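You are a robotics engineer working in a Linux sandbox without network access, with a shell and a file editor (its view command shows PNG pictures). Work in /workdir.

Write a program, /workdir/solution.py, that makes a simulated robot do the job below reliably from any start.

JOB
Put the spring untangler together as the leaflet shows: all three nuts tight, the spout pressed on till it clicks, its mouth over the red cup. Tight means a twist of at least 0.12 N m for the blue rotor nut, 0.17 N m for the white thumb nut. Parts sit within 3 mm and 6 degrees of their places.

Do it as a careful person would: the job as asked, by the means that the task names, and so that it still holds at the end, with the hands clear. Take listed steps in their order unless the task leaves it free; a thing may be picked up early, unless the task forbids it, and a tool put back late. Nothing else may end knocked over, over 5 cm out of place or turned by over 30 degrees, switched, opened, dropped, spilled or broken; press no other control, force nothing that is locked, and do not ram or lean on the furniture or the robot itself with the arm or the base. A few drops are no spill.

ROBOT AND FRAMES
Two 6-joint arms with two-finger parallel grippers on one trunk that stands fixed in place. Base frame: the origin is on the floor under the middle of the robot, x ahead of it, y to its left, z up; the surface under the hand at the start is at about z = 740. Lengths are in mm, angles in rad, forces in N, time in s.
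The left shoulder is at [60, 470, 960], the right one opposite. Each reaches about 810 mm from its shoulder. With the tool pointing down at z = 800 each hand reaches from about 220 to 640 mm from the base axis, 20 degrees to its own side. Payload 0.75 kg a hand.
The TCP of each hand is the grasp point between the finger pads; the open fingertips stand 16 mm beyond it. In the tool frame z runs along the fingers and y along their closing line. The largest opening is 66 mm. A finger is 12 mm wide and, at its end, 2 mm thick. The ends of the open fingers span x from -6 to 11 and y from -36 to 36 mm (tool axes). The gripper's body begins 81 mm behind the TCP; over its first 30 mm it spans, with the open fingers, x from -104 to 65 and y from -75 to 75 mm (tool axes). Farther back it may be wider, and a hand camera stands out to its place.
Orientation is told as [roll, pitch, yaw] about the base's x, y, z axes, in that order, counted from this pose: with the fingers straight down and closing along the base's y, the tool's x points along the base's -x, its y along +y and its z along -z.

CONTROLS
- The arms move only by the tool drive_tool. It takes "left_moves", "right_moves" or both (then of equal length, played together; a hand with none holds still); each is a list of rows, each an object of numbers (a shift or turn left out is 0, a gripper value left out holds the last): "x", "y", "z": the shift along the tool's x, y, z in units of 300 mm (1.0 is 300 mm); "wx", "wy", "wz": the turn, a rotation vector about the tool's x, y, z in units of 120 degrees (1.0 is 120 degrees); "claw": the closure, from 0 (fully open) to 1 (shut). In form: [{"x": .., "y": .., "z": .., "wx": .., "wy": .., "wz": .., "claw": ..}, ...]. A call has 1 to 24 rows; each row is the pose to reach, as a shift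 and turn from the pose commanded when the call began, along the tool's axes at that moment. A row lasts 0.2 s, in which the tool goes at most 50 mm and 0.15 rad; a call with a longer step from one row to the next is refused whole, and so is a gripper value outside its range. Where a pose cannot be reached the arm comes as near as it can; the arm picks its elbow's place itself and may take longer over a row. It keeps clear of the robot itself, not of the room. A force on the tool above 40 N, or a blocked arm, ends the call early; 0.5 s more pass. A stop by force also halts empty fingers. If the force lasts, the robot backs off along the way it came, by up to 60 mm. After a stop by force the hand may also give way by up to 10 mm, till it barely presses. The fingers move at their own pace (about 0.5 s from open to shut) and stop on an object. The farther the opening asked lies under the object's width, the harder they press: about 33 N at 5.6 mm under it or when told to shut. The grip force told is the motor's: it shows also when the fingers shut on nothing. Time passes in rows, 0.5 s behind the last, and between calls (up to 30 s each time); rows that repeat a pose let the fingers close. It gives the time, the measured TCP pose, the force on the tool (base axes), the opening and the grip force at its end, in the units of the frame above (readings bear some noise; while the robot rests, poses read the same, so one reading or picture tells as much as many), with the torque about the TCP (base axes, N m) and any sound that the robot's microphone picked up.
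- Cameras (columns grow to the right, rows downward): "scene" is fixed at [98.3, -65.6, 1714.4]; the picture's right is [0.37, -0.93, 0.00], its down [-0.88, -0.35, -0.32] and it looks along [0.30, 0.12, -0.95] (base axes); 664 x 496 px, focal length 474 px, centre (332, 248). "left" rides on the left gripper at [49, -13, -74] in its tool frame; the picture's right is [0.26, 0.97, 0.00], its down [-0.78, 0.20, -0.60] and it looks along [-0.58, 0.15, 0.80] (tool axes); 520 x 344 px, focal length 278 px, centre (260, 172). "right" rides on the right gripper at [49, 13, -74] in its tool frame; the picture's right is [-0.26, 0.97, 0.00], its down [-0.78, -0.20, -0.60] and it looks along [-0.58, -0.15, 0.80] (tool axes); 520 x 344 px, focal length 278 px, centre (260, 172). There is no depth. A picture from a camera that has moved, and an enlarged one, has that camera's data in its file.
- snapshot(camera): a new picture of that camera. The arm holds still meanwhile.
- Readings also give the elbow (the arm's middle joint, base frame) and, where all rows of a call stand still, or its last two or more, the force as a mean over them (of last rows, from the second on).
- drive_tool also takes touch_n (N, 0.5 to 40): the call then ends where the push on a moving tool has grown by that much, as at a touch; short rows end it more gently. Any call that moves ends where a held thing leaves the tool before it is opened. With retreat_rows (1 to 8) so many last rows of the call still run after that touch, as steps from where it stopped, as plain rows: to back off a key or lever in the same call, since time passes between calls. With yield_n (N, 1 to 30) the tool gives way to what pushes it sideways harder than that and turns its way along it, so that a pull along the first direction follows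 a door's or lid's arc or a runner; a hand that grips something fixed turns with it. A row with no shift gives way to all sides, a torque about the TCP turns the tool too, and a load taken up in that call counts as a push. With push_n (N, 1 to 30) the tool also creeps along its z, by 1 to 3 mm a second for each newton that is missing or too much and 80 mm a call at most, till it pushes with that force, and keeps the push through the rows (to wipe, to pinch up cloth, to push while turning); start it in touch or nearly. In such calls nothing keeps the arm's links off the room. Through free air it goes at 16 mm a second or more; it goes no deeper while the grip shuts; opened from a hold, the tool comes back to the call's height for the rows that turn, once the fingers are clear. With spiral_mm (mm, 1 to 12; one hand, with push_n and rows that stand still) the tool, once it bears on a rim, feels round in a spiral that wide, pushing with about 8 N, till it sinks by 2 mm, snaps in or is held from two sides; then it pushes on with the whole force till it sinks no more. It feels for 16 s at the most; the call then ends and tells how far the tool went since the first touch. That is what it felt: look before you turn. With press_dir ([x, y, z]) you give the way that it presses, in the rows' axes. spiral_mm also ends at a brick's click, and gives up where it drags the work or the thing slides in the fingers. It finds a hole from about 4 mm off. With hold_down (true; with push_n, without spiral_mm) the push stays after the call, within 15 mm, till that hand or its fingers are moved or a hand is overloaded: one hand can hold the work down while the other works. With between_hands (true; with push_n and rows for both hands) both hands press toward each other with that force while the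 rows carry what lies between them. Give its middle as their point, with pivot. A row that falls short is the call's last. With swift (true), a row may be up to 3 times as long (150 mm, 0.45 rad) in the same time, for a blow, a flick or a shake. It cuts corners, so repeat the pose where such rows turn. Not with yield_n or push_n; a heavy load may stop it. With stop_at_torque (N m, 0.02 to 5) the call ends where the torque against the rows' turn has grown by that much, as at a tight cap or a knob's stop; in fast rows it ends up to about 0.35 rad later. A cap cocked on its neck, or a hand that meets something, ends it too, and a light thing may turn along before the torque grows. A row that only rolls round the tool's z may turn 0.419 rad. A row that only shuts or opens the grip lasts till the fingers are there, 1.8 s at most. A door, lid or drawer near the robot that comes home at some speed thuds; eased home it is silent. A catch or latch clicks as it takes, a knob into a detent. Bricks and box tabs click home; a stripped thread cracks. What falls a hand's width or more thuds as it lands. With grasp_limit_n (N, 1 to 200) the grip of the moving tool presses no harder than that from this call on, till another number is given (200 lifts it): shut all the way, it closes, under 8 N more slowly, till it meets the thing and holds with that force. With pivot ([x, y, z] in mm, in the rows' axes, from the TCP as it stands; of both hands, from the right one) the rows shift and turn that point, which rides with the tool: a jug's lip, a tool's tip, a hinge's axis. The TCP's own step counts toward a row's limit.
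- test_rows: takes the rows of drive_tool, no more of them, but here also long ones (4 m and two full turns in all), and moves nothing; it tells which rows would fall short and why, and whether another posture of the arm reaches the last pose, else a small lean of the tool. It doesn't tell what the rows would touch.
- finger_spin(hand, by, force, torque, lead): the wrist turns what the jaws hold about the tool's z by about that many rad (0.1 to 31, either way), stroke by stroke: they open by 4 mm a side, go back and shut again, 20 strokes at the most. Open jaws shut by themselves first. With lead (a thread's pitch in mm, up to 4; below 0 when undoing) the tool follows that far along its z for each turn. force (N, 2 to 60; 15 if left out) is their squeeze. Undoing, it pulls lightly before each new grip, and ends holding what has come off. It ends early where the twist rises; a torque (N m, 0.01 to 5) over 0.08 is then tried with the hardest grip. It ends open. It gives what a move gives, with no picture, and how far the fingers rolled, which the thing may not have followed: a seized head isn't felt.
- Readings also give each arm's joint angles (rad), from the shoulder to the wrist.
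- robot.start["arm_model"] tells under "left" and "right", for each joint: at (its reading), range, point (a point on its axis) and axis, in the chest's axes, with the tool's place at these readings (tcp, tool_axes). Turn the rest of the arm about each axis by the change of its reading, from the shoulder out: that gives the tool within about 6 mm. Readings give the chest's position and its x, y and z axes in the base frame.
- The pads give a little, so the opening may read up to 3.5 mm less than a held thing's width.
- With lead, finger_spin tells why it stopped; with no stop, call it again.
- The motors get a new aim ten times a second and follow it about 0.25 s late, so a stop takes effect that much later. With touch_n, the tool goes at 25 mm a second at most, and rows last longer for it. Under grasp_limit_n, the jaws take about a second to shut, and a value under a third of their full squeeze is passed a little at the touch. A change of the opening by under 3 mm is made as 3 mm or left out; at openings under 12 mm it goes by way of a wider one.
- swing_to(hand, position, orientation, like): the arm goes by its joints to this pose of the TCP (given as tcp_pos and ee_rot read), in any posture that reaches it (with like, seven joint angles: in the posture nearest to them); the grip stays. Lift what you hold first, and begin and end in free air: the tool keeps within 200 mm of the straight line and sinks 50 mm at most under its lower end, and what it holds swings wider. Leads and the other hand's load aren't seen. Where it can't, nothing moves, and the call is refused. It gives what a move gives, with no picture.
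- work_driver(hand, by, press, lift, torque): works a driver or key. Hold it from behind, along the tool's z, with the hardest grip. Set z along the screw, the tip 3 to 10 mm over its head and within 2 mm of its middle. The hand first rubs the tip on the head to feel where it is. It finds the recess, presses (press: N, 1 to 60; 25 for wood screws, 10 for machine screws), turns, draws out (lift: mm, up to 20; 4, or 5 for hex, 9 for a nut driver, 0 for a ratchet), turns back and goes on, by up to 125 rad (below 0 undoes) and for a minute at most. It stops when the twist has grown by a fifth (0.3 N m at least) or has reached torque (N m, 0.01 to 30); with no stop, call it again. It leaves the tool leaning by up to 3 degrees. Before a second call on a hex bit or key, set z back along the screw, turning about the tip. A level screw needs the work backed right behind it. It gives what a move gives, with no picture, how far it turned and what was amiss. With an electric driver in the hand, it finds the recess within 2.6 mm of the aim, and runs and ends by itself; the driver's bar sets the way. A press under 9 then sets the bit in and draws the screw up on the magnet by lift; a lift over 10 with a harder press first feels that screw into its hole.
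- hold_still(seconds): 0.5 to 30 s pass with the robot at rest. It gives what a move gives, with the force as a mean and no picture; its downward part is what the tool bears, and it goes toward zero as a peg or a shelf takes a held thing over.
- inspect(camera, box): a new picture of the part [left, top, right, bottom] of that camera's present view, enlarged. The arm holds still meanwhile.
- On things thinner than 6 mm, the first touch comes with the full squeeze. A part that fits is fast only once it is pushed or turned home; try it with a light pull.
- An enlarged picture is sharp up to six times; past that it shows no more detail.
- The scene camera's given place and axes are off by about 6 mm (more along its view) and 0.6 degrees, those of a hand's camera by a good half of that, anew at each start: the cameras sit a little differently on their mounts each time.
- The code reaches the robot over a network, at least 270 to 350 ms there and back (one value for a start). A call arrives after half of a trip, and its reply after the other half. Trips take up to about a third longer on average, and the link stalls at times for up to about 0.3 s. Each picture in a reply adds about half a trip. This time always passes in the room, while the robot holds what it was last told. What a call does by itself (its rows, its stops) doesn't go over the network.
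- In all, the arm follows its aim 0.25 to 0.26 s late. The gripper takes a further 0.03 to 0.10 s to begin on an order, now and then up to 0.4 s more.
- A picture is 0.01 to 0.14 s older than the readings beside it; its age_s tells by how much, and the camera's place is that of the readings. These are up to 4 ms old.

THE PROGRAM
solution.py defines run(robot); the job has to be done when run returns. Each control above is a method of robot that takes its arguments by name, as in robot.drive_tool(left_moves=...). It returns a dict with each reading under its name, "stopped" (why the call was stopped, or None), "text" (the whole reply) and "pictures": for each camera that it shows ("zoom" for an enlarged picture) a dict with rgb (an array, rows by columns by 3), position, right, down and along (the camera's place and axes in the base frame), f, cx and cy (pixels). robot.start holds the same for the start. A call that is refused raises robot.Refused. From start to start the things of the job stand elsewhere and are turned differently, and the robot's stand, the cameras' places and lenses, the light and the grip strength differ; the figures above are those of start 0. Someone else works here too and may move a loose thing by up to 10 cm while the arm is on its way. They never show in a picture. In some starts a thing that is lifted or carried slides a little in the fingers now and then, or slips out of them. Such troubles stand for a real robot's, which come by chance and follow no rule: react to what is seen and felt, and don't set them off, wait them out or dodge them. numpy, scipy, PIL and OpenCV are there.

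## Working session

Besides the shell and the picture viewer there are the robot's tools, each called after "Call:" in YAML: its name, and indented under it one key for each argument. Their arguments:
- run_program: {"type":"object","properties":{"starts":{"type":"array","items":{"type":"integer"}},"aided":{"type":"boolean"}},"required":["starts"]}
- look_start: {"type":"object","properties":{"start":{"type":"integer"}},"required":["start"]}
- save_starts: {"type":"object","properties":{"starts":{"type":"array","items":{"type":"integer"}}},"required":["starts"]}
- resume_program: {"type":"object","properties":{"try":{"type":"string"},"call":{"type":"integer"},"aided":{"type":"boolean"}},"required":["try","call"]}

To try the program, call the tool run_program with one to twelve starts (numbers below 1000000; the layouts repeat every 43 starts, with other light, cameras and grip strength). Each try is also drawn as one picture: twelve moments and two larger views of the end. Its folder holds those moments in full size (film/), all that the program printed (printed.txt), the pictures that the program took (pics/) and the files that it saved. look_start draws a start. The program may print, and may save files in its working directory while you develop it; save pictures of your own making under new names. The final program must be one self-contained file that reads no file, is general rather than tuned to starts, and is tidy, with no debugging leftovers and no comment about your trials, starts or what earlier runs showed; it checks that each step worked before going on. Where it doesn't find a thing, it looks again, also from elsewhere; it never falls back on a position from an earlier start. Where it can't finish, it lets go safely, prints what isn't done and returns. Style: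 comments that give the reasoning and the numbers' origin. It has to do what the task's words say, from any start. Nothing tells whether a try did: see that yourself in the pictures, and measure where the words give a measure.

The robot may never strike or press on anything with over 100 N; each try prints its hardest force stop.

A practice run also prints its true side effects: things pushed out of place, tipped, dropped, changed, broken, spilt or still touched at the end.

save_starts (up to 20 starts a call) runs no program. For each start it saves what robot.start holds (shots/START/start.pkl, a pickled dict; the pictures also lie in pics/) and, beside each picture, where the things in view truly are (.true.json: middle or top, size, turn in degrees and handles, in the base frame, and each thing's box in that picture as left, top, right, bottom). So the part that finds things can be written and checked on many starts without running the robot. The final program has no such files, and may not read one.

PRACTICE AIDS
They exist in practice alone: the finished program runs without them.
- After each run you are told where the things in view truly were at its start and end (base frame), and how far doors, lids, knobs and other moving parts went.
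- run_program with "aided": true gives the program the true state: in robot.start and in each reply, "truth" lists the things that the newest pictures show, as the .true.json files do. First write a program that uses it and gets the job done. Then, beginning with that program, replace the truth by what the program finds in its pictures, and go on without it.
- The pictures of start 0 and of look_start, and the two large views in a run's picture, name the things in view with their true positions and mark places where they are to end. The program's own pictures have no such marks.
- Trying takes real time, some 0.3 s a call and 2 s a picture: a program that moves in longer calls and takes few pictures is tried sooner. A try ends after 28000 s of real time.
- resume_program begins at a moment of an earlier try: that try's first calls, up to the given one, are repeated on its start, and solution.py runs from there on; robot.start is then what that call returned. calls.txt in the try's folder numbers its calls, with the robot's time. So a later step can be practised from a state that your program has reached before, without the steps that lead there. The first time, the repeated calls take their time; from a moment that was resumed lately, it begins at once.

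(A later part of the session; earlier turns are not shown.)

```bash
cd /workdir && sed -n 1720,2200p solution.py
```

```text
        tools = [arm.tool(q) for q in self.viewpoints(arm, target, 4)]
        self.travel(arm, min(tools, key=lambda T: norm(T[:3, 3] - target)))

    # Looking at a thing that is believed to be somewhere.

    def close_view(self, camera, part, T, cov, margin, earlier=()):
        """A new close-up, and the part fitted to it and to any earlier ones."""
        picture = self.rig.close_up(camera, apply(T, skin(part.name)[::20]), margin)
        if picture is None:
            return None, Fit(T)
        others = [(p.shape, A) for p, A in self.things([part]) if norm((A - T)[:3, 3]) < 200]
        for arm in self.arms.values():
            if arm.holding and arm.holding[0] is not part:
                others.append((arm.holding[0].shape, arm.tool() @ arm.holding[1]))
            if arm.holding and arm.hand != camera:
                others.append((fingers_shape(round(arm.opening)), arm.tool()))
        # The rotor's disc fits at any turn, so its blades are tried all round.
        turns = ROUND[:6] if part.name == "rotor" and part in self.loose() else ROUND[:1]
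        fits = [(T @ S, fit([picture, *earlier], self.body(part), T @ S, cov, others))
                for S in turns]
        T, found = max(fits, key=lambda tried: tried[1].edges + 0.02 * (tried is fits[0]))
        if not earlier:
            found.T = tempered(part.name, found, T, cov, picture.pose[:3, 3])
        return picture, found

    def update(self, arm, part, shift):
        """Brings a loose part's pose up to date; tells whether it showed."""
        for cov, margin in ((resting(part, part.T, shift), 6 + 2 * shift),
                            (resting(part, part.T, 9, height=7, tilt=5), 30)):
            found = self.close_view(arm.hand, part, part.T, cov, margin)[1]
            if convincing(part.name, found):
                part.T = levelled(part.name, found.T)
                return True
        return False

    def look_at(self, arm, part, shift):
        if part is self.base:
            self.check_base(arm, shift)
        elif not self.update(arm, part, shift):
            self.doubt_place(part)
            raise Trouble(f"the {part.name} isn't where it was")

    def doubt_place(self, part):
        """The part has to be found anew, and near here only a hand's camera will be believed."""
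        self.mirages.append((part.name, middle_of(part.name, part.T)))
        part.T = None

    def look_at_base(self, arm, shift):
        """Fits the base to new pictures until it holds still; tells whether it showed."""
        for _ in range(5):
            before, cov = self.base.T, spread([shift, shift, 0.2], [0.1, 0.1, 0.7 * shift])
            found = self.close_view(arm.hand, self.base, before, cov, 3 * shift)[1]
            if found.edges < 0.48 or found.count < 60:
                return False
            # It stands level on the table, and what counts is where its upper end is.
            self.base.T = flat(*apply(found.T, 90 * UP)[:2], yaw_of(found.T), before[2, 3])
            moved = norm(gap(before, self.base.T) * (1, 1, 0, 0, 0, 80))
            if max(shift, moved) < 2:
                break
            shift = max(min(shift, moved / 2), 0.8)
        return True

    def check_base(self, arm, shift):
        """Brings the base's pose up to date; if it doesn't show from here, the hand goes up."""
        if not self.look_at_base(arm, shift):
            self.find_base(arm)

    def find_base(self, arm):
        """From above all of the base shows, so that a wrong match is told from the right one."""
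        if arm.holding:                               # that would block the view
            self.park(arm)
            arm = self.other(arm)
        for k in range(5):
            if k == 2 and self.search([self.base]):
                break
            self.look_from_above(arm, apply(self.base.T, (34, 0, 90)))
            if self.look_at_base(arm, 9.0):
                return
        raise Trouble("the base is nowhere to be seen")

    def measure_held(self, arm, camera=None):
        """Finds how the part really lies in the fingers; tells whether it showed."""
        self.feel_held(arm)
        part, H = arm.holding
        T, pads = arm.tool() @ H, arm.tool() @ pose((PAD_X, 0, 10))
        # It can slide and turn between the pads far more than across them.
        for shift, degrees in (((1.2, 0.5, 1.2), (2, 3, 2)), ((4, 1, 4), (5, 14, 6))):
            cov = spinless(part, seen_from(pads, T, shift, degrees))
            picture, found = self.close_view(camera or arm.hand, part, T, cov, 8 + 3 * shift[0])
            if found.count >= 20 and found.edges > 0.45:
                arm.holding = part, inv(arm.tool(None if camera else picture.q)) @ found.T
                return True
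        return False

    # Searching the table.

    def grounded(self, part, T, eye):
        """One view tells little of distance: T is moved along the line of sight until the thing
        rests on the table, the peg board or the base's plate."""
        if perched(part.name, T):
            return T
        points = apply(T, skin(part.name))
        floor = np.full(len(points), TABLE)
        for slab, top in ((self.board, 12), (self.base, 10)):
            if slab.T is not None and part in self.parts:
                normals, limits, _ = slab.shape.blocks[0]
                below = apply(inv(slab.T), points) * (1, 1, 0) + 5 * UP
                floor[(below @ normals.T < limits - 3).all(1)] = TABLE + top
        ray = eye - middle_of(part.name, T)
        return pose(ray / ray[2] * (floor - points[:, 2]).max()) @ T

    def identify(self, camera, part, guesses):
        """Tries the best guesses for each resting attitude on close-ups; the winner or None."""
        name, size, tried, best = part.name, size_of(part.name), [], (0.72, None)
        alike = Room(*(apply(T, skin(p.name)) for p, T in self.things([part])
                       if colour_of(p.name) == colour_of(name) and p in self.parts))
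        beside = Room(*(apply(p.T, skin(p.name)) for p in self.loose() if p is not part)).points
        # From afar, the same thing would be mistaken for the part again.
        wrong = [at for kind, at in self.mirages if kind == name and camera == "scene"]
        guesses = [guess for guess in guesses
                   if all(norm(middle_of(name, guess[2]) - at) > 9 + 0.4 * size for at in wrong)]
        guesses.sort(key=lambda guess: -guess[0])
        for merit, rest, T in guesses:
            middle, near = middle_of(name, T), [at for k, at in tried if k == rest]
            if (merit < (0.55 if rest else 0.4) * guesses[0][0] or len(near) == (2 if rest else 4)
                    or any(norm(middle - at) < size for at in near)
                    or alike.tree.query(middle)[0] < 8.5):
                continue
            tried.append((rest, middle))
            T = self.grounded(part, T, self.rig.camera_pose(camera)[:3, 3])
            cov = resting(part, T, 2 + 0.06 * size, *((8, 14) if name == "spout" else (3, 1)))
            picture, found = self.close_view(camera, part, T, cov, 14)
            if name == "spout":                       # its outline changes as it tilts
                picture, found = self.close_view(camera, part, found.T, 0.4 * cov, 14)
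            if convincing(name, found):
                # Upside down, a thing shows only some of the same edges, and those fit as well.
                # So does the rim of some larger thing, on one side, and any straight edge fits the
                # circles of a thing on its side. A mere glimpse fits anything.
                on_side = name not in SAME and abs(found.T[2, 2]) < 0.3
                merit = (found.merit + 0.12 * (rest <= 0)
                         - (3 if on_side else 1.5) * max(0.45 - found.all_round, 0)
                         - 0.6 * spill(picture, name, found.T, beside)
                         - 0.3 * ramp(found.count, 70, 20))
                if merit > best[0]:
                    best = merit, self.grounded(part, levelled(name, found.T), picture.pose[:3, 3])
        return best[1]

    def search_on_top(self, part):
        """Looks for a dropped part on the untangler: about its own place, or lying on top."""
        place = self.base.T @ part.place
        level = LID_TOP if part.name == "cup" else part.place[2, 3]
        cell = apply(self.base.T, level * UP) + [*product((-35, 35), (-35, 35), [0])]
        arm = self.watcher(place[:3, 3])
        self.look_from_above(arm, place[:3, 3])
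        picture = self.rig.close_up(arm.hand, cell, 50)
        guesses = scan(picture, part.name, self.body(part), cell) if picture else []
        guesses.append((max([0.3] + [merit for merit, *_ in guesses]), -1,
                        raised(place, min(part.entry / 2, 6))))
        part.T = self.identify(arm.hand, part, guesses)

    def search(self, parts):
        """Looks for things all over the table, with the scene camera and then with the hands'
        from one place after another. Returns those that it doesn't find."""
        # What may lie on top of others, or carry them, comes first.
        missing = sorted(parts, key=lambda part: part.name not in ("base", "board", "spout"))
        for target in [None, *LOOKOUTS]:
            if not missing:
                break
            if target is None:
                camera, cells = "scene", CELLS
                for arm in self.arms.values():
                    self.park(arm)
            else:
                arm = self.watcher(target)
                camera, cells = arm.hand, [c for c in CELLS if norm(c.mean(0) - target) < 240]
                self.look_from_above(arm, target)
                arm.open_to(WIDEST)
            guesses = {part.name: [] for part in missing}
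            # The base's round tower would pass for the faint drum.
            tower = () if self.base in missing else apply(self.base.T, TOWER)
            for cell in cells:
                picture = self.rig.close_up(camera, np.vstack([cell, cell + 50 * UP]), 30)
                if picture is not None:
                    self.clutter.carve(picture)
                    for name, part in {part.name: part for part in missing}.items():
                        guesses[name] += scan(picture, name, self.body(part), cell, tower)
            for part in missing[:]:
                T = self.identify(camera, part, guesses[part.name])
                # From afar, a cup or a nut looks much the same either way up.
                if T is not None and (camera != "scene" or T[2, 2] > -0.9):
                    part.T = T
                    self.clutter.explain(apply(T, skin(part.name)))
                    missing.remove(part)
        return missing

    # Calibration.

    def base_view(self, picture, shift, degrees):
        """The base as a camera that may be this far off shows it, first wide, then enlarged."""
        B = self.base.T
        cov = seen_from(picture.pose, B, shift, degrees) + spread((10, 10, 3), (0.5, 0.5, 2))
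        found = fit([picture], alone("base"), B, cov)
        picture.cache.clear()
        if found.edges > 0.45:
            picture = self.rig.close_up(picture.camera, apply(found.T, skin("base")[::50]), 10)
            found = fit([picture], alone("base"), found.T,
                        np.linalg.inv(0.1 * found.information + np.linalg.inv(cov)))
            picture.cache.clear()
            if found.edges > 0.58:
                return [(picture, inv(picture.pose) @ found.T, found.information)]
        return []

    def finger_view(self, arm, picture):
        tool, blinds, picture.blinds = arm.tool(picture.q), picture.blinds, []
        found = fit([picture], [(fingers_shape(picture.opening), np.eye(4))], tool,
                    seen_from(picture.pose, tool, 4, 0.3) + spread(0.01, 0.01))
        picture.blinds = blinds
        return [(picture, inv(picture.pose) @ found.T, found.information)] * (found.edges > 0.85)

    def calibrate(self):
        """Each hand camera looks at the base from eight sides, and at its own fingers."""
        if self.search([self.base]):
            raise Trouble("the base is nowhere to be seen")
        scene_views, base_views, finger_views, wide = [], [], [], []
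        for arm in self.arms.values():
            postures = self.viewpoints(arm, apply(self.base.T, (34, 0, 70)), 120)
            scaled, chosen, views = postures / postures.std(0), [0], []
            while len(chosen) < 8:                    # as unlike as can be
                apart = np.linalg.norm(scaled[:, None] - scaled[chosen], axis=2).min(1)
                chosen.append(apart.argmax())
            for k, q in enumerate(sorted(postures[chosen], key=lambda q: q[5])):
                # An arm may be in the scene camera's way, so it tries until it has a good view.
                scene_views = scene_views or self.base_view(self.rig.snapshot("scene"), 6, 0.6)
                self.travel(arm, arm.tool(q))
                arm.open_to((WIDEST, 48)[k % 2])
                wide.append(self.rig.snapshot(arm.hand))
                finger_views += self.finger_view(arm, wide[-1])
                views += self.base_view(wide[-1], 8, 2.5)
            if len(views) < 6:
                raise Trouble(f"the {arm.hand} camera doesn't make out the base")
            base_views += views
        self.base.T, misses = self.rig.calibrate(scene_views + base_views, finger_views,
                                                 self.base.T)
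        log(f"calibrated on {len(scene_views)} + {len(base_views)} + {len(finger_views)} views, "
            f"which miss by {np.median(misses):.1f} to {misses.max():.1f} standard deviations")
        if np.quantile(misses, 0.8) > 6:
            raise Trouble("the views of the base disagree")
        self.clutter, self.calibrated = Clutter(), True
        for picture in wide:
            self.rig.place(picture)
            self.clutter.carve(picture)
            picture.cache.clear()
        self.clutter.carve(self.rig.snapshot("scene"))
        self.clutter.explain(apply(self.base.T, skin("base")))


# -------------------------------------------------------------------------- handling the parts

HOVER = 55.0                                          # how far before a grip the hand looks
ASIDE = 45.0                                          # from there to a second viewpoint


class Grip:
    """A hold, turned about the part's axis, for one arm: G is the tool in the part's frame."""

    def __init__(self, cost, arm, hold, G):
        self.cost, self.arm, self.hold, self.G = cost, arm, hold, G


@lru_cache(maxsize=None)
def usable_holds(name, snug=False):
    """The holds at which the open gripper clears the part itself, also on the way in."""
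    room = Room(skin(name))
    return [hold for hold in (map(Hold.snug, HOLDS[name]) if snug else HOLDS[name])
            if all(room.clearance(backed(hold.G, d), gripper(hold.opening)) > 1.5
                   for d in (0, 12, 30))]


def onward_holds(name, T, was_over):
    """The holds that get a part that lies at T nearer to upright. The tool leans by 52 degrees at
    most, so a part that was upside down is first laid on its side, then turned round from above."""
    holds = usable_holds(name)
    if name == "spout":
        return [hold for hold in holds if not hold.fits]
    if was_over and T[2, 2] > -0.5:
        return [hold for hold in holds if hold.G[2, 2] < 0.1]
    rest = flat(0, 0) @ RESTS[name][int(T[2, 2] < -0.5)]
    return [hold for hold in holds
            if any(tool[2, 2] < -0.6 and above_table(tool, gripper(hold.opening)) > 1.2
                   for tool in (rest @ S @ hold.G for S in ROUND[::12]))]


def attitudes(part, takers):
    """In which a part may be set down, the best first: none more fallen over than it is now.
    Failing all else, and with no taker in mind, it is let go just as it hangs in the hand."""
    rests = [rest for rest in RESTS[part.name]
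             if part.name == "spout" or rest[2, 2] > part.T[2, 2] - 0.5]
    return rests + [laid(part.name, part.T)] * (not takers)


def lies_on(upper, lower):
    """Whether one loose part reaches over another."""
    above, below = (apply(part.T, skin(part.name)) for part in (upper, lower))
    over = cKDTree(below[:, :2]).query(above[:, :2])[0] < 1.5
    under = cKDTree(above[:, :2]).query(below[:, :2])[0] < 1.5
    return over.sum() > 40 and above[over, 2].mean() > below[under, 2].mean() + 3


class Hands(Bench):
    """Picking things up, setting them down and passing them from hand to hand."""

    def each_grip(self, part, T, room, holds=None, turns=None, lift=45.0, arms=None):
        """The best way for each arm and hold to have the part at T."""
        holds = usable_holds(part.name) if holds is None else holds
        for arm, hold in product(arms or self.arms.values(), holds):
            tools = [(strain(arm, T @ S @ hold.G)[0], T @ S @ hold.G) for S in turns or part.same
                     if (T @ S @ hold.G)[2, 2] < -0.5]
            best, cloud = (np.inf, None), gripper(hold.opening)
            for cost, tool in sorted(tools, key=lambda t: t[0]):
                if cost >= best[0]:
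                    break
                ways = [backed(tool, HOVER), raised(tool, lift)]
                cost = max(cost, *(strain(arm, way)[0] for way in ways))
                if cost >= best[0] or above_table(tool, cloud) < 1.2:
                    continue
                clear = room.clearance(tool, cloud)
                for way in [backed(tool, 20), raised(tool, 20), *ways]:
                    clear = min(clear, room.clearance(way, cloud)) if clear > hold.margin else clear
                if clear > hold.margin:
                    best = min(best, (cost + (7 / clear) ** 2, tool), key=lambda t: t[0])
            if best[1] is not None:
                yield Grip(best[0] + hold.cost, arm, hold, inv(T) @ best[1])

    def grips(self, *what, **how):
        return sorted(self.each_grip(*what, **how), key=lambda grip: grip.cost)

    def graspable(self, part, room):
        return any(self.each_grip(part, part.T, room))

    def carried(self, part, grip, T, room, turns, lift):
        """The best of T's turns for a part that is held with this grip; None if none will do."""
        grips = self.grips(part, T, room, [grip.hold.slid(grip.G)], turns, lift, [grip.arm])
        return T @ grips[0].G @ inv(grip.G) if grips else None

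    def grip_of(self, arm):
        part, H = arm.holding
        return Grip(0.0, arm, part.hold, inv(H))

    # Picking up and setting down.

    def reach_for(self, part, grip):
        """Puts the open fingers round a thing, looking at it twice on the way."""
        arm, hold = grip.arm, grip.hold
        wide = self.room().clearance(backed(part.T @ grip.G, HOVER), gripper(WIDEST)) > 6
        opening = WIDEST if wide else hold.opening
        arm.open_to(min(opening, max(arm.opening, hold.opening)), grasp_limit_n=200)
        self.travel(arm, backed(part.T @ grip.G, HOVER))
        if abs(arm.opening - opening) > 2:
            arm.open_to(opening)
        if self.holder(part):
            self.size_up(arm, part)
        else:
            self.clutter.carve(self.rig.snapshot(arm.hand))
            self.look_at(arm, part, 4.0)
        if min(self.room([part]).clearance(part.T @ grip.G, gripper(hold.opening)) - 1.0,
               above_table(part.T @ grip.G, gripper(hold.opening))) < 0:
            raise Trouble(f"there is no room for the fingers at the {part.name}")
        arm.open_to(hold.opening)
        if norm(gap(arm.tool(), backed(part.T @ grip.G, HOVER))[:3]) > 25:
            self.travel(arm, backed(part.T @ grip.G, HOVER))
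        self.slide(arm, backed(part.T @ grip.G, 22))
        arm.home_in(backed(part.T @ grip.G, 22), across=1.5, height=4, degrees=1.5)
        self.look_at(arm, part, 1.0)
        if norm(gap(arm.tool(), backed(part.T @ grip.G, 22))[:3]) > 20:
            raise Trouble(f"the hand has lost its way to the {part.name}")
        self.slide(arm, backed(part.T @ grip.G, 2), speed=5.0)
        arm.home_in(part.T @ grip.G, (0, 0, 10), across=0.9 if "nut" in part.name else 1.2,
                    height=1.2, degrees=1.2)

    def close(self, arm, part, hold):
        arm.open_to(0, grasp_limit_n=GRIP_LIMIT.get(part.name, 200))
        # The pads give, so the opening reads up to 3.5 mm less than the width.
        if not max(0.3, hold.width - 5) < arm.opening < hold.width + 3:
            arm.open_to(hold.opening, grasp_limit_n=200)
            self.back_off(arm)
            raise Trouble(f"the fingers didn't close on the {part.name} as they should")

    def pick_up(self, part, grip):
        """From the table or out of the other hand."""
        arm, giver = grip.arm, self.holder(part)
        self.reach_for(part, grip)
        self.close(arm, part, grip.hold)
        H = inv(arm.tool()) @ part.T
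        H[1, 3] -= apply(H @ grip.G, (0, 0, 10))[1]                    # closing has centred it
        if giver:
            self.let_go(giver)
        arm.holding, part.hold, part.astray = (part, H), grip.hold, False
        part.came_from = None if giver else part.T
        if giver:
            self.back_off(giver)
            self.measure_held(arm, giver.hand)        # its own camera sees it from one end only
        else:
            self.lift(arm, 40)
        self.measure_held(arm)

    def is_fast(self, arm):
        """Pulls straight up, a little harder each time. A loose part weighs next to nothing, so it
        follows while only the joints' friction of about 5 N shows; 20 N would lift the base."""
        start = arm.tool()
        for aim in [arm.pushing(force * UP) for force in np.arange(2, 20, 2.5)]:
            self.checked(arm, arm.ease_to(aim))
            if arm.force[2] < -11:
                break
            if (arm.tool() - start)[2, 3] > 6:
                return False
        arm.relax()
        return True

    def lift(self, arm, height):
        """Lifts what is held, or lets go of it if it is fast on the untangler."""
        (part, H), start = arm.holding, arm.tool()
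        if perched(part.name, start @ H) and self.is_fast(arm):
            self.let_go(arm)
            part.fitted = norm((part.T - self.base.T @ part.place)[:2, 3]) < 20
            part.tight = part.fitted and part.name == "spout"
            self.back_off(arm)
            raise Trouble(f"the {part.name} is fast where it is")
        self.slide(arm, raised(start, 14), speed=5.0)
        self.slide(arm, raised(start, height), speed=8.0)

    def let_go(self, arm):
        part, H = arm.holding
        part.T, arm.holding = arm.tool() @ H, None
        arm.relax()                                   # else the hand would drop as it opens
        arm.open_to(part.hold.opening, grasp_limit_n=200)

    def back_off(self, arm):
        self.slide(arm, backed(arm.tool(), 20), speed=5.0)
        if arm.joints(backed(arm.tool(), HOVER - 20)) is not None:
            self.slide(arm, backed(arm.tool(), HOVER - 20))

    def set_down(self, arm, T):
        part = arm.holding[0]
        self.travel(arm, raised(T, 30) @ inv(arm.holding[1]))
        self.measure_held(arm)
        self.slide(arm, raised(T, 5) @ inv(arm.holding[1]), speed=6.0)
        arm.home_in(raised(T, 4) @ inv(arm.holding[1]), across=3, height=3, degrees=1.5, tries=8)
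        self.lower(arm, T @ inv(arm.holding[1]))
        self.let_go(arm)
        part.T = levelled(part.name, part.T)
        self.back_off(arm)
        self.look_at(arm, part, 3.0)

    # Moving parts about on the table.

    def spots(self, part, arm, takers, rest):
        """Free places for a part in this attitude, the best first: its pose there, and the turns
        that fit in."""
        space = self.clutter.space(np.vstack([
            self.room([part]).points, self.later_room(part).points,
            *(apply(B, skin("base")) for B in self.course)]))
        xy = self.clutter.xy[::2, ::2].reshape(-1, 2)
        far, stretch = (np.min([np.linalg.norm(xy - SHOULDER[a.hand][:2], axis=1) for a in arms], 0)
                        for arms in (takers or [arm], [arm]))
        remote = (((far - 520).clip(0) / 35) ** 2 + ((stretch - 520).clip(0) / 70) ** 2
                  + ((260 - xy[:, 0]).clip(0) / 20) ** 2
                  + np.linalg.norm(xy - part.T[:2, 3], axis=1) / 500)
        spins = part.same[::2] if abs(rest[2, 2]) < 0.99 else ROUND[:1]
        foot = np.unique((apply(rest, skin(part.name)) / 9).round() * (9, 9, 0), axis=0)
        spare = np.array([space[self.clutter.cells(xy[:, None] + apply(S, foot)[:, :2])].min(1)
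                          for S in ROUND]).T
        most, chosen, spots = spare.max(1), [], []
        for k in np.argsort(np.where(most < 7, np.inf, remote + (24 / most.clip(1)) ** 2)):
            if most[k] < 7 or len(chosen) == 16:
                break
            if all(norm(xy[k] - at) >= 25 for at in chosen):
                chosen.append(xy[k])
                turns = [[inv(rest) @ S @ rest @ spin for spin in spins]
                         for S, mm in zip(ROUND, spare[k]) if mm >= max(min(most[k] - 6, 16), 7)]
                # A fallen part can be righted from one end only, so each turn counts as a place.
                spots += [(flat(*xy[k]) @ rest, some)
```

```bash
cd /workdir && sed -n 2200,2620p solution.py
```

```text
                spots += [(flat(*xy[k]) @ rest, some)
                          for some in (turns[::2] if len(spins) > 1 else [sum(turns, [])])]
        return spots

    def spot(self, part, grip, takers, spots):
        """The first of these places to which this grip can take a part, and where one of the
        takers (if any are named) can go on with it."""
        room, later = self.room([part]), self.later_room(part)
        # Not every hold that can pick a part up can also put it in its place.
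        fitting = [hold for hold in usable_holds(part.name) if hold.fits]
        fitting = [g.hold for g in self.each_grip(part, self.site() @ part.place, later, fitting,
                                                  part.turns, part.hover, takers)] or fitting
        for T, turns in spots:
            T = self.carried(part, grip, T, room, turns, 30)
            if T is None:
                continue
            # Either hand may right a fallen part.
            arms = takers if T[2, 2] > 0.9 or part.name == "spout" else None
            holds = fitting if T[2, 2] > 0.99 else onward_holds(part.name, T, part.T[2, 2] < -0.9)
            if ((not takers or any(self.each_grip(part, T, later, holds, arms=arms)))
                    and not self.hems_in(part, T)):
                return T
        return None

    def hems_in(self, part, T):
        """Whether a part set down at T would keep the hands from a neighbour."""
        there = [smeared(apply(T, skin(part.name)), 6)]
        return any(not self.graspable(p, self.later_room(p, [part], there))
                   and self.graspable(p, self.later_room(p, [part]))
                   for p in self.loose() if p is not part and norm((p.T - T)[:2, 3]) < 150)

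    def shift(self, part, takers):
        """Moves a loose part to a free spot, if possible one where a taker can get at it.
        Tells whether there was a way."""
        self.uncover(part)
        room, snug = self.room([part]), usable_holds(part.name, snug=True)
        grips = self.grips(part, part.T, room) or self.grips(part, part.T, room, snug)
        for rest in attitudes(part, takers):
            spots, tried = {}, []
            for grip in grips:
                # The lean decides how far out the part can be set down, so each lean gets its turn.
                tried.append((grip.arm, round(grip.G[2, 2], 1)))
                if tried.count(tried[-1]) > 3:
                    continue
                if grip.arm not in spots:
                    spots[grip.arm] = self.spots(part, grip.arm, takers, rest)
                if self.spot(part, grip, takers, spots[grip.arm]) is not None:
                    log(f"  moving the {part.name} with the {grip.arm.hand} hand")
                    self.pick_up(part, grip)
                    self.put_away(grip.arm, takers)
                    return True
        return False

    def put_away(self, arm, takers):
        part, H = arm.holding
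        part.T = arm.tool() @ H
        for wanted in (takers, []):
            for rest in attitudes(part, wanted):
                T = self.spot(part, self.grip_of(arm), wanted, self.spots(part, arm, wanted, rest))
                if T is not None:
                    return self.set_down(arm, T)
        if part.came_from is None:
            raise Trouble(f"there is nowhere to set the {part.name} down")
        self.set_down(arm, part.came_from)

    def free_hands(self, but=None):
        for arm in self.arms.values():
            if arm.holding and arm.holding[0] is not but:
                self.put_away(arm, self.takers(arm.holding[0]))

    def takers(self, part):
        """The arm that is to take a part from the table."""
        at = apply(self.site(), part.place[:3, 3])
        arm = min(self.arms.values(), key=lambda arm: norm((at - SHOULDER[arm.hand])[:2]))
        return [self.other(arm) if part.name == "spout" else arm]

    def clear_away(self, part):
        return self.shift(part, self.takers(part)) or self.shift(part, [])

    def uncover(self, part):
        for other in self.loose():
            if other is not part and lies_on(other, part) and not self.clear_away(other):
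                raise Trouble(f"the {other.name} can't be taken off the {part.name}")

    def make_room(self, part):
        """Moves the neighbours that keep the hands from a part; tells whether there were any."""
        if self.graspable(part, self.room([part])):
            return False
        near = sorted(self.loose(), key=lambda p: norm((p.T - part.T)[:3, 3]))[1:4]
        return any(self.graspable(part, self.room([part, *group]))
                   and all(map(self.clear_away, group))
                   for count in (1, 2) for group in combinations(near, count))

    def free_and_move(self, part):
        return self.clear_away(part) or self.make_room(part) and self.clear_away(part)

    # From hand to hand.

    def meeting(self, given, placings):
        """The other hand's best grip on a part that is held with `given`, and the part's pose in
        the air for that; None if the two hands would be in each other's way."""
        giver, best = given.arm, (np.inf, None, None)
        points = gripper(given.hold.opening)[:, :3]
        there = Room(*(apply(backed(given.G, d), points) for d in (0, 25)))
        for grip in placings:
            clear = min(there.clearance(backed(grip.G, d), gripper(grip.hold.opening))
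                        for d in (0, 25, HOVER))
            if grip.arm is giver or clear < 4:
                continue
            # The hands lean toward each other alike, each from its own side.
            down = unit(given.G[:3, 2] + grip.G[:3, 2])
            across = unit(given.G[:3, 2] - grip.G[:3, 2]) * MIRROR[giver.hand]
            R = np.array([np.cross(down, across), across, -down])
            stations = [(g.arm, backed(g.G, d)) for g in (given, grip) for d in (0, HOVER)]
            stations.append((grip.arm, pose(ASIDE * given.G[:3, 2]) @ backed(grip.G, HOVER)))
            for _ in range(60):
                T = pose(self.rng.uniform((280, -70, 1000), (420, 70, 1070)),
                         turn(self.rng.normal(size=3) * (0.15, 0.3, 0.5)) @ R)
                cost = (grip.cost + (10 / clear) ** 2
                        + np.mean([strain(arm, T @ G)[0] for arm, G in stations]))
                if cost < best[0]:
                    best = cost, grip, T
        return best

    def size_up(self, arm, part):
        """Finds a part that the other hand holds out. With both hands leaning, the arms disagree
        by up to 15 mm, and one view tells little of distance; so a second is taken from aside."""
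        cov = spinless(part, seen_from(pose(middle_of(part.name, part.T)), part.T, 7, 2.5))
        picture, found = self.close_view(arm.hand, part, part.T, cov, 25)
        if picture is not None:
            self.slide(arm, pose(ASIDE * self.other(arm).tool()[:3, 2]) @ arm.tool())
            found = self.close_view(arm.hand, part, found.T, cov, 25, [picture])[1]
        if not convincing(part.name, found):
            raise Trouble(f"the {part.name} doesn't show in the other hand")
        part.T = found.T

    def hand_over(self, part, giver, placings):
        _, grip, T = self.meeting(self.grip_of(giver), placings)
        if grip is None:
            return self.put_away(giver, self.takers(part))
        log(f"  passing the {part.name} to the {grip.arm.hand} hand")
        self.travel(giver, T @ inv(giver.holding[1]))
        self.measure_held(giver)
        part.T = giver.tool() @ giver.holding[1]
        self.pick_up(part, grip)


# ----------------------------------------------------------------------------- fitting the parts

# Farthest from a shoulder, along the table, that the upright tool works over the rods' tips.
UPRIGHT_REACH = 552.0
# The task asks for 0.12 and 0.17 N m; the rest is margin for what the wrist's reading is off.
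TWIST = {"blue nut": 0.22, "white nut": 0.27}
# A nut slides down its rod to this height over its seat; there the thread, of 1 mm pitch, takes it.
THREAD, PITCH = 5.8, 1.0
# A nut is spun by its upper half, since the hand sinks a little with the strokes.
SPIN_HEIGHT = 2.5
# How far over its seat a part is brought before it is turned or pressed home.
STAND_OFF = {"blue nut": THREAD, "white nut": THREAD, "spout": 4.0}
# Where a part is tried, round the place that the pictures give for it.
PECKS = [np.zeros(3)] * 4 + [rz(2.4 * k) @ (0.7 + 0.1 * k, 0, 0) for k in range(8)]
RIM = np.vstack([np.linspace((*a, 0), (*b, 0), 20) for a, b in zip(PLATE, np.roll(PLATE, 1, 0))])


def overreach(B):
    """How far the places that need an upright tool lie beyond the nearer arm's reach."""
    places = apply(B, [(0, ROD_Y, 0), (0, -ROD_Y, 0), (SPIGOT_X, 0, 0), (0, 0, 0)])[:, :2]
    far = np.min([np.linalg.norm(places - at[:2], axis=1) for at in SHOULDER.values()], axis=0)
    return far.max() - UPRIGHT_REACH


def drawn(B, x, shift, swerve=0.0):
    """The base after its point (x, 0) has been drawn by a short shift. It swivels like a trailer:
    its friction centres on the plate's middle and resists turning as if it acted 100 mm from
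    there, or about twice as far where the pads' friction on the wide dish adds to it."""
    lever = (x - PLATE[:, 0].mean()) * B[:3, 0]
    yaw = yaw_of(B) + swerve + np.cross(lever, shift)[2] / (lever @ lever + (100 + x) ** 2)
    return flat(*(apply(B, (x, 0, 0)) + shift)[:2], yaw, B[2, 3]) @ pose((-x, 0, 0))


def too_near(distances, passing, final):
    """Whether the plate's rim (a row for each pose) comes nearer than this, and than it is now."""
    now, *later = distances.min(1)
    return min(later) < min(passing, now - 1) or later[-1] < min(final, now - 1)


class Fitter(Hands):
    """The things that are done to the base."""

    # Drawing the base into reach.

    def plan_drag(self, stuck):
        """The grip and the course that disturb the fewest parts, and none that is `stuck`.

        The arms are ten times softer across their reach than along it, so the base is drawn
        roughly toward the shoulder.
        """
        B, loose = self.base.T, [p for p in self.loose() if p not in stuck]
        fixed = self.clutter.space(self.room([self.base, *loose]).points)
        others = [(p, cKDTree(apply(p.T, skin(p.name))[:, :2])) for p in loose]
        fitted = [apply(B @ A, shape.skin()) for shape, A in self.body(self.base)[1:]]
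        grips, plans = self.grips(self.base, B, self.room([self.base], fitted), lift=0), []
        for arm, x in {(grip.arm, grip.hold.contact[0]): 0 for grip in grips}:
            inward = unit((SHOULDER[arm.hand] - apply(B, (x, 0, 0))) * (1, 1, 0))
            for aside, length in product(range(-45, 46, 5), range(20, 300, 10)):
                course, count = [B], length // 35 + 1
                for _ in range(count):
                    course.append(drawn(course[-1], x, rz(aside * DEG) @ inward * length / count))
                rims, over = np.array([apply(A, RIM) for A in course]), overreach(course[-1])
                if (not -50 < over < max(-10, overreach(B) - 30)
                        or too_near(fixed[self.clutter.cells(rims)], 14, 14)):
                    continue
                blockers = [p for p, tree in others
                            if too_near(tree.query(rims[..., :2])[0], 10, 18)]
                # A course that gets it only part of the way is a last resort.
                cost = (len(blockers) + length / 120 + over / 50 + (aside / 35) ** 2
                        + (aside / 32) ** 6 + abs(yaw_of(inv(B) @ course[-1]))
                        + (over >= -10) * (8 + over / 10))
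                plans.append((cost, arm, x, course, blockers))
        itself, best = Room(apply(B, skin("base")), *fitted), (np.inf, None, [], [])
        for cost, arm, x, course, blockers in sorted(plans, key=lambda plan: plan[0]):
            room = self.room([self.base, *blockers]) if cost < best[0] else None
            way = unit(apply(course[-1] - B, (x, 0, 0)))
            for grip in [g for g in grips if g.arm is arm and g.hold.contact[0] == x]:
                # A pull across the pads is held by their shape, one along them by friction only.
                total = cost + 1.2 * (1 - (way @ (B @ grip.G)[:3, 1]) ** 2)
                if total + 0.3 * grip.cost >= best[0]:
                    continue
                tools = [(pose(apply(A - B, (x, 0, 0))) @ B @ grip.G, A) for A in course[1:]]
                tools.append((backed(tools[-1][0], HOVER), course[-1]))
                worst, cloud = max(strain(arm, T)[0] for T, _ in tools), gripper(grip.hold.opening)
                total += 0.3 * max(worst, grip.cost)
                if total < best[0] and all(
                        room.clearance(T, cloud) > 6 and itself.clearance(B @ inv(A) @ T, cloud) > 3
                        for T, A in tools):
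                    best = total, grip, course, blockers
        if best[1] is None:
            raise Trouble("there is no way to draw the base into reach")
        return best[1:]

    def drag(self, grip):
        """The base weighs more than a hand may lift, but it slides with about 12 N. It is drawn
        along its course a little at a time, for as long as it follows and its way is clear."""
        arm, x, course = grip.arm, grip.hold.contact[0], self.course
        self.reach_for(self.base, grip)
        self.close(arm, self.base, grip.hold)
        space = self.clutter.space(self.room([self.base]).points)
        start, pin, trim = arm.tool(), apply(self.base.T, (x, 0, 0)), np.zeros(3)
        pull = 11 * unit(apply(course[-1] - course[0], (x, 0, 0))) + 3 * UP
        for goal in course[1:]:
            B, target = self.base.T, apply(goal, (x, 0, 0))
            # With each step it swivels by up to 5 degrees more or less than foreseen.
            ahead = [drawn(B, x, t * (target - apply(B, (x, 0, 0))), t * swerve * DEG)
                     for swerve, t in product((-5, 5), (0.5, 1))]
            rims = np.array([apply(A, RIM) for A in (B, *ahead)])
            q = arm.joints(pose((target - pin + trim) * (1, 1, 0)) @ start, arm.q)
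            blocked = goal is not course[1] and too_near(space[self.clutter.cells(rims)], 3, 3)
            if q is None or blocked:
                break
            lead = arm.pushing(pull, q - arm.q) - arm.q + sag(arm.q)
            stopped = arm.ease_to(q - sag(q) + lead)["stopped"]
            held = pin + (arm.tool() - start)[:3, 3]
            trim = np.clip(trim + 0.7 * (target - held), -12, 12)      # the soft arm gives way
            self.base.T = drawn(B, x, held - apply(B, (x, 0, 0)))
            seen = not stopped and self.look_at_base(arm, 4.0)
            if not seen or norm((held - apply(self.base.T, (x, 0, 0)))[:2]) > 6:
                break
        arm.relax()
        arm.open_to(grip.hold.opening)
        self.back_off(arm)
        self.find_base(arm)

    def hemmed_in(self):
        """The loose parts that no hand could get at once the untangler stands beside them."""
        return [p for p in self.loose() if norm((p.T - self.site())[:2, 3]) < 230
                and not self.graspable(p, self.later_room(p, self.parts))]

    def draw_base_near(self):
        self.free_hands()
        stuck = []
        for _ in range(14):
            self.course = []
            if overreach(self.base.T) < 0:
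                for part in self.hemmed_in():
                    self.free_and_move(part)
                return
            grip, self.course, blockers = self.plan_drag(stuck)
            for part in blockers:
                if not self.free_and_move(part):
                    stuck.append(part)
                    break
            else:
                for part in self.hemmed_in():
                    self.free_and_move(part)
                log(f"  drawing the base by {(self.site() - self.base.T)[:2, 3].round()} mm with "
                    f"the {grip.arm.hand} hand")
                self.drag(grip)
                stuck = []
        raise Trouble("the base doesn't come into reach")

    # Putting a part on.

    def placings(self, part):
        """The grips with which a part can be put in its place."""
        holds = [hold for hold in usable_holds(part.name) if hold.fits]
        grips = self.grips(part, self.base.T @ part.place, self.room([part]), holds, part.turns,
                           part.hover)
        # The camera looks to one side of its fingers. It should see the part, and the base past it.
        T = raised(self.base.T @ part.place, part.hover)
        for grip in grips:
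            lens = copy(self.rig.lenses[grip.arm.hand])
            lens.pose = T @ grip.G @ grip.arm.mount()
            grip.cost += 2 * (middle_of(part.name, inv(grip.G))[1] * MIRROR[grip.arm.hand] > 10)
            grip.cost += 2 * (len(Sight(lens, self.body(self.base), self.base.T,
                                        [(part.shape, T)]).points) < 110)
        return grips

    def fetch(self, part):
        """Gets the part into a hand that can fit it; returns that arm."""
        for _ in range(7):
            placings, arm = self.placings(part), self.holder(part)
            costs = {(grip.arm, grip.hold): grip.cost for grip in placings}
            if not placings:
                raise Trouble(f"no hand can get to the place of the {part.name}")
            if arm and (arm, part.hold) in costs:
                return arm
            if arm:
                self.hand_over(part, arm, placings)
                continue
            self.uncover(part)
            grips = self.grips(part, part.T, self.room([part]))
            ways = [(grip.cost + costs.get((grip.arm, grip.hold), np.inf), grip) for grip in grips]
            # The spout lies on its side, so it has to change hands to be held from above.
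            if part.name == "spout":
                ways += [(grip.cost + self.meeting(grip, placings)[0], grip) for grip in grips[:30]]
            cost, grip = min(ways, key=lambda way: way[0], default=(np.inf, None))
            if cost < np.inf:
                self.pick_up(part, grip)
            elif not (self.shift(part, self.takers(part)) or self.make_room(part)
                      or self.shift(part, [])):
                self.doubt_place(part)
                raise Trouble(f"no hand can get at the {part.name}")
        if not self.holder(part):
            self.doubt_place(part)
        raise Trouble(f"the {part.name} doesn't get to a hand that can fit it")

    def put_on(self, part, arm):
        """Brings the held part over its place and lowers it there.

        The hand strays by up to 1.5 mm on its way down, more than the holes allow. So where the
        part comes to rest too high, it is lifted a little and tried again, later also round about.
        """
        T = self.carried(part, self.grip_of(arm), self.base.T @ part.place, self.room(), part.turns,
                         part.hover)
        if T is None:
            self.put_away(arm, self.takers(part))
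            raise Trouble(f"the {part.name} lay badly in the fingers")
        part.place, depth = inv(self.base.T) @ T, STAND_OFF.get(part.name, 0.0)

        def tool(height, aside=np.zeros(3)):
            return pose(aside + height * UP) @ self.base.T @ part.place @ inv(arm.holding[1])

        def off():
            return gap(self.base.T @ part.place, arm.tool() @ arm.holding[1])
        self.travel(arm, tool(part.hover))
        if not self.look_at_base(arm, 1.0):
            self.find_base(arm)
            self.travel(arm, tool(part.hover))
        self.measure_held(arm)
        rest, inside, self.rig.clicked = part.entry, 0, False
        # Low over the base, the edges that show through the drum would be taken for its own.
        opaque = part.name != "drum"
        for k, aside in enumerate(PECKS):
            if k and k % 3 == 0 and not opaque:
                self.slide(arm, tool(part.hover), speed=6.0)
                self.measure_held(arm)
            self.slide(arm, tool(rest + 6), speed=6.0)
            if k % 3 == 0:
                if opaque:
                    self.measure_held(arm)
                self.look_at_base(arm, 1.0)
            arm.home_in(tool(rest + 2.5, aside), arm.holding[1][:3, 3], across=0.5, height=1.5,
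                        degrees=1.2, tries=10)
            if arm.dip(off()[2] - max(rest - 3, depth + 1)):
                self.lower(arm, tool(depth))
                if opaque:
                    self.measure_held(arm)            # it may have given way in the fingers
            straight = norm(off()[:2]) < 3.5 and norm(off()[3:5]) < 6 * DEG
            rest = min(off()[2], part.entry + 2) if straight else part.entry
            # Heights are measured to about 2 mm, so one that keeps coming up gets more leeway.
            if self.rig.clicked or straight and rest < depth + 2.2 + min(inside, 2):
                return
            inside += rest < part.entry - 4
        raise Trouble(f"the {part.name} doesn't go on")

    def press_home(self, part, arm):
        """Presses straight down, harder and harder, until it clicks. All aims are reckoned from
        the first posture, so that the wrist resists being bent aside."""
        for aim in [arm.pushing(-force * UP) for force in range(8, 54, 4)]:
            before = arm.force[2]
            if self.rig.clicked or arm.ease_to(aim)["stopped"]:
                break
            if arm.force[2] < before - 15:            # at its limit, the robot has dropped the aim
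                arm.forget_aim()
                break
        arm.relax()
        # A click may go unheard, but only a part that has clicked withstands a pull.
        if not self.rig.clicked and not self.is_fast(arm):
            raise Trouble(f"the {part.name} hasn't clicked")
        part.tight = True

    def seat(self, part, arm, shift=1.5, degrees=2.5):
        """How a fitted part sits, as a six-vector from its place; None if it doesn't show."""
        place = self.base.T @ part.place
        cov = spinless(part, spread([shift, shift, 3.0], degrees))
        found = self.close_view(arm.hand, part, raised(place, max(part.height, 0)), cov, 12)[1]
        return gap(place, found.T) if found.count >= 20 and found.edges > 0.42 else None

    def confirm(self, part, arm):
        """Sees that a part sits within the task's 3 mm and 6 degrees. One view can mislead, so
        it takes three against it before the part counts as loose again."""
```

```bash
cd /workdir && sed -n 2620,2890p solution.py
```

```text
        it takes three against it before the part counts as loose again."""
        seats = []
        for k in range(3):
            if k:
                self.look_from_above(arm, apply(self.base.T, part.place[:3, 3]))
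            self.check_base(arm, 1.0)
            seat = self.seat(part, arm)
            if seat is not None:
                if norm(seat[:3] - max(part.height, 0) * UP) < 2.6 and norm(seat[3:]) < 5 * DEG:
                    return
                seats.append(seat)
        if part.tight:                                # pulling at it would only lift the base
            if seats:
                self.doubts.add(f"the {part.name} is fast, but looks off its place")
            return
        part.fitted, part.astray = False, True
        part.T = self.base.T @ part.place @ nudge(np.median(seats, axis=0)) if seats else None
        if seats or not self.search([part]):
            raise Trouble(f"the {part.name} doesn't sit right")
        part.fitted = True
        self.doubts.add(f"the {part.name} was felt to go on, but doesn't show")

    # Nuts.

    def spinning(self, part):
        """The tool's pose for turning a nut on its rod."""
        return raised(self.base.T @ part.place, max(part.height, 0) + SPIN_HEIGHT) @ part.hold.G

    def take_nut(self, part):
        """Puts the open fingers round a nut that is on its rod; returns the arm."""
        holds = [hold for hold in HOLDS[part.name] if hold.fits]
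        grips = self.grips(part, self.base.T @ part.place, self.room([part]), holds)
        if not grips:
            raise Trouble(f"no hand can get to the {part.name}")
        arm, part.hold = grips[0].arm, grips[0].hold.slid(grips[0].G)
        arm.open_to(part.hold.opening, grasp_limit_n=200)
        self.travel(arm, backed(self.spinning(part), HOVER - 12))
        if not self.look_at_base(arm, 2.0):
            self.find_base(arm)
            self.travel(arm, backed(self.spinning(part), HOVER - 12))
        # Counted turns tell its height better than a picture, unless it hasn't followed them.
        seat = self.seat(part, arm, shift=0.5, degrees=0.3)
        if seat is not None and abs(seat[2] - part.height) > 3:
            part.height = float(np.clip(seat[2], 0, THREAD))
        self.slide(arm, backed(self.spinning(part), 18))
        arm.home_in(backed(self.spinning(part), 18), across=2, height=4, degrees=1.5)
        self.slide(arm, self.spinning(part), speed=5.0)
        arm.relax()
        return arm

    def centre_on(self, part, arm):
        """Sets the wrist's axis on the rod's, as it drifts a little with every stroke."""
        R, before = arm.tool()[:3, :3], arm.aim
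        lag = np.clip(arm.q - arm.aim - sag(arm.q), -STICKING, STICKING)
        arm.home_in(pose(self.spinning(part)[:3, 3], turn(np.cross(R[:, 2], -UP)) @ R), (0, 0, 10),
                    across=1.0, height=1.8, degrees=1.5, tries=8)
        if arm.aim is not before:                     # the next stroke will shake the joints loose
            arm.ease_to(arm.q - sag(arm.q) - lag)

    def stroke(self, part, arm):
        """The wrist's angles between which the fingers, opened round a nut, keep clear."""
        points = self.room([part]).points
        room = Room(points[points[:, 2] > arm.tool()[2, 3] - FINGER_TIP + 6])
        angles = np.arange(-2.8, 2.81, 0.1)
        cloud = gripper(part.hold.width + 6)
        clear = np.array([room.clearance(arm.tool(np.r_[arm.q[:5], a]), cloud) for a in angles])
        runs, _ = ndimage.label(clear > min(8.0, clear.max() - 1))
        run = runs[np.argmin(np.where(runs > 0, abs(angles - arm.q[5]), np.inf))]
        # After three quarters of a turn each new grip centres the hand across the last one.
        return angles[runs == run][:48][[0, -1]][::MIRROR[arm.hand]]

    def tighten(self, part, arm, last):
        """Turns on slowly with the hardest grip. Tells whether the twist has stopped the wrist
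        twice running before it got to `last`."""
        way, stops = MIRROR[arm.hand], 0
        arm.open_to(0, grasp_limit_n=200)
        while stops < 2 and way * (last - arm.q[5]) > 0.15:
            arm.roll_to(arm.q[5])                     # the stop counts from the twist at the start
            before = arm.q[5]
            reply = arm.roll_to(before + way * min(way * (last - before), 0.8), step=0.035,
                                stop_at_torque=TWIST[part.name])
            stops = stops + 1 if "torque" in (reply["stopped"] or "") else 0
            if reply["stopped"] and not stops:
                raise Trouble(f"the {arm.hand} arm was stopped: {reply['stopped']}")
        return stops == 2

    def screw(self, part, stop_short=0.0):
        """Turns a nut down, stroke by stroke, until it is tight or `stop_short` over its seat."""
        if part.tight or stop_short and part.height < stop_short + 0.1:
            return
        arm = self.take_nut(part)
        self.centre_on(part, arm)
        first, last = self.stroke(part, arm)
        way, opening, seated = MIRROR[arm.hand], part.hold.width + 6, False
        while not part.tight and (not stop_short or part.height > stop_short + 0.1):
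            if part.height < -4:
                raise Trouble(f"the {part.name} turns without getting tight")
            # The closed fingers follow the nut; if they end up off its place, the base has crept.
            crept = norm((arm.tool() - self.spinning(part))[:2, 3]) > 1.2
            self.checked(arm, arm.roll_to(first, opening))
            if crept:
                self.look_at_base(arm, 1.0)
            self.centre_on(part, arm)
            if not stop_short and (seated or part.height < 0.3):
                part.tight = self.tighten(part, arm, last)
            else:
                # A light grip slips at about 0.2 N m, so a late stop does the thread no harm.
                angle = min(abs(last - first), (part.height - stop_short) * 2 * PI / PITCH)
                reply = arm.roll_to(first + way * angle, 0, 0.4 if part.height > 1.3 else 0.2,
                                    grasp_limit_n=15, stop_at_torque=0.1)
                seated = bool(reply["stopped"]) and part.height < 2.5
            part.height -= PITCH * max(abs(arm.q[5] - first), 0.6) / (2 * PI)
            if abs(arm.opening - part.hold.width) > 3.5:
                raise Trouble(f"the fingers have lost the {part.name}")
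        arm.open_to(opening, grasp_limit_n=200)
        self.back_off(arm)
        if part.tight:
            part.height = 0.0
            self.confirm(part, arm)


# ------------------------------------------------------------------------------------- the job

class Job(Fitter):
    """The leaflet's steps, and what is done when one goes wrong."""

    def steps(self):
        rotor, blue, drum, lid, white, twin, cup, spout, funnel = self.parts
        # One white nut alone would tip the lid, so the first waits just over its seat.
        return [("calibrate the cameras on the base", self.calibrate),
                ("find the parts", self.survey),
                ("draw the base into reach", self.draw_base_near),
                ("put the rotor on", lambda: self.add(rotor)),
                ("screw the blue nut tight", lambda: self.add_nut(blue)),
                ("put the drum on", lambda: self.add(drum)),
                ("put the lid on", lambda: self.add(lid)),
                ("run the first white nut down", lambda: self.add_nut(white, 0.6)),
                ("screw the second white nut tight", lambda: self.add_nut(twin)),
                ("screw the first white nut tight", lambda: self.add_nut(white)),
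                ("put the cup in its dish", lambda: self.add(cup)),
                ("press the spout on", lambda: self.add(spout)),
                ("put the funnel in its socket", lambda: self.add(funnel)),
                ("look the work over", self.look_over)]

    def survey(self):
        for part in self.search([self.board, *self.parts]):
            log(f"  the {part.name} doesn't show yet")

    def add(self, part):
        """Fits a part, unless that is done, and sees that it sits right."""
        arm = self.takers(part)[0]
        self.free_hands(but=part)
        if not part.fitted:
            self.choose(part)
            if not self.placings(part):
                self.draw_base_near()
            arm = self.fetch(part)
            self.put_on(part, arm)
            if part.name == "spout":
                self.press_home(part, arm)
            part.fitted, part.height = True, THREAD * (part.name in TWIST)
            self.let_go(arm)
            self.back_off(arm)
        self.confirm(part, arm)

    def add_nut(self, part, stop_short=0.0):
        if not part.fitted:
            self.add(part)
        self.free_hands()
        self.screw(part, stop_short)

    def choose(self, part):
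        """Makes sure that the part's whereabouts are known; of two alike, it gets the handier."""
        if self.holder(part):
            return
        shoulder = SHOULDER[self.takers(part)[0].hand]
        alike = [p for p in self.loose() if p.name == part.name]
        if alike:
            nearest = min(alike, key=lambda p: norm(p.T[:3, 3] - shoulder))
            part.T, nearest.T = nearest.T, part.T
        elif self.search([part]):
            raise Trouble(f"the {part.name} is nowhere to be seen")

    def look_over(self):
        """The parts that a later step might have brushed against."""
        for part in self.parts[-3:]:
            self.add(part)

    def withdraw(self, arm):
        """Gets a hand out of whatever it is in or on."""
        room, cloud = self.room(extra=[self.outline(self.other(arm))]), self.load(arm)
        if min(room.clearance(arm.tool(), cloud), above_table(arm.tool(), cloud)) > 15:
            return
        arm.relax()
        if arm.holding:
            self.lift(arm, 32)
        else:
            arm.open_to(arm.opening + 8, grasp_limit_n=200)
            self.back_off(arm)

    def recover(self, afresh):
        """Frees the hands, with `afresh` also of what they hold, and takes stock."""
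        self.course = []
        for arm in sorted(self.arms.values(), key=lambda arm: bool(arm.holding)):
            self.withdraw(arm)
            if arm.holding and afresh:
                self.put_away(arm, self.takers(arm.holding[0]))
            if not arm.holding:
                self.park(arm)
        if self.calibrated:
            self.review()

    def review(self):
        """Something has moved, so other things may have, too."""
        lost = [p for p in self.parts if not p.fitted and not self.holder(p) and p.T is None]
        due = next((p for p in self.parts if not p.fitted), None)
        known = [self.base, *self.loose()]
        if due in lost and due.astray:
            self.search_on_top(due)
            lost = [p for p in lost if p.T is None]
        for arm in self.arms.values():
            self.park(arm)
        unseen = [p for p in known if not convincing(
            p.name, self.close_view("scene", p, p.T, resting(p, p.T, 1.0), 12)[1])]
        for part in unseen:                           # it may only be hidden from the scene camera
            arm = self.watcher(part.T[:3, 3])
            if part is self.base:
                self.find_base(arm)
            else:
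                self.look_from_above(arm, middle_of(part.name, part.T))
                lost += [part] * (not self.update(arm, part, 3.0))
        self.search(lost)

    def persist(self, step):
        for attempt in range(6):
            try:
                if attempt:
                    self.recover(afresh=attempt % 2 == 0)
                step()
                return True
            except Trouble as trouble:
                log(f"  {trouble}")
        return False

    def leave(self):
        """Sets down what is still held and takes the hands away."""
        def unload(arm):
            if arm.holding:
                self.put_away(arm, [])
        for arm in sorted(self.arms.values(), key=lambda arm: bool(arm.holding)):
            for move in (self.withdraw, unload, self.park):
                try:
                    move(arm)
                except Trouble as trouble:
                    log(f"  {trouble}")


def run(robot):
    job = Job(robot)
    steps = job.steps()
    while steps:
        log(steps[0][0])
        if not job.persist(steps[0][1]):
            break
        steps.pop(0)
    job.leave()
    for doubt in sorted(job.doubts):
        log("In doubt:", doubt)
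    log("Not done: " + "; ".join(title for title, _ in steps) if steps else "All steps are done.")
```

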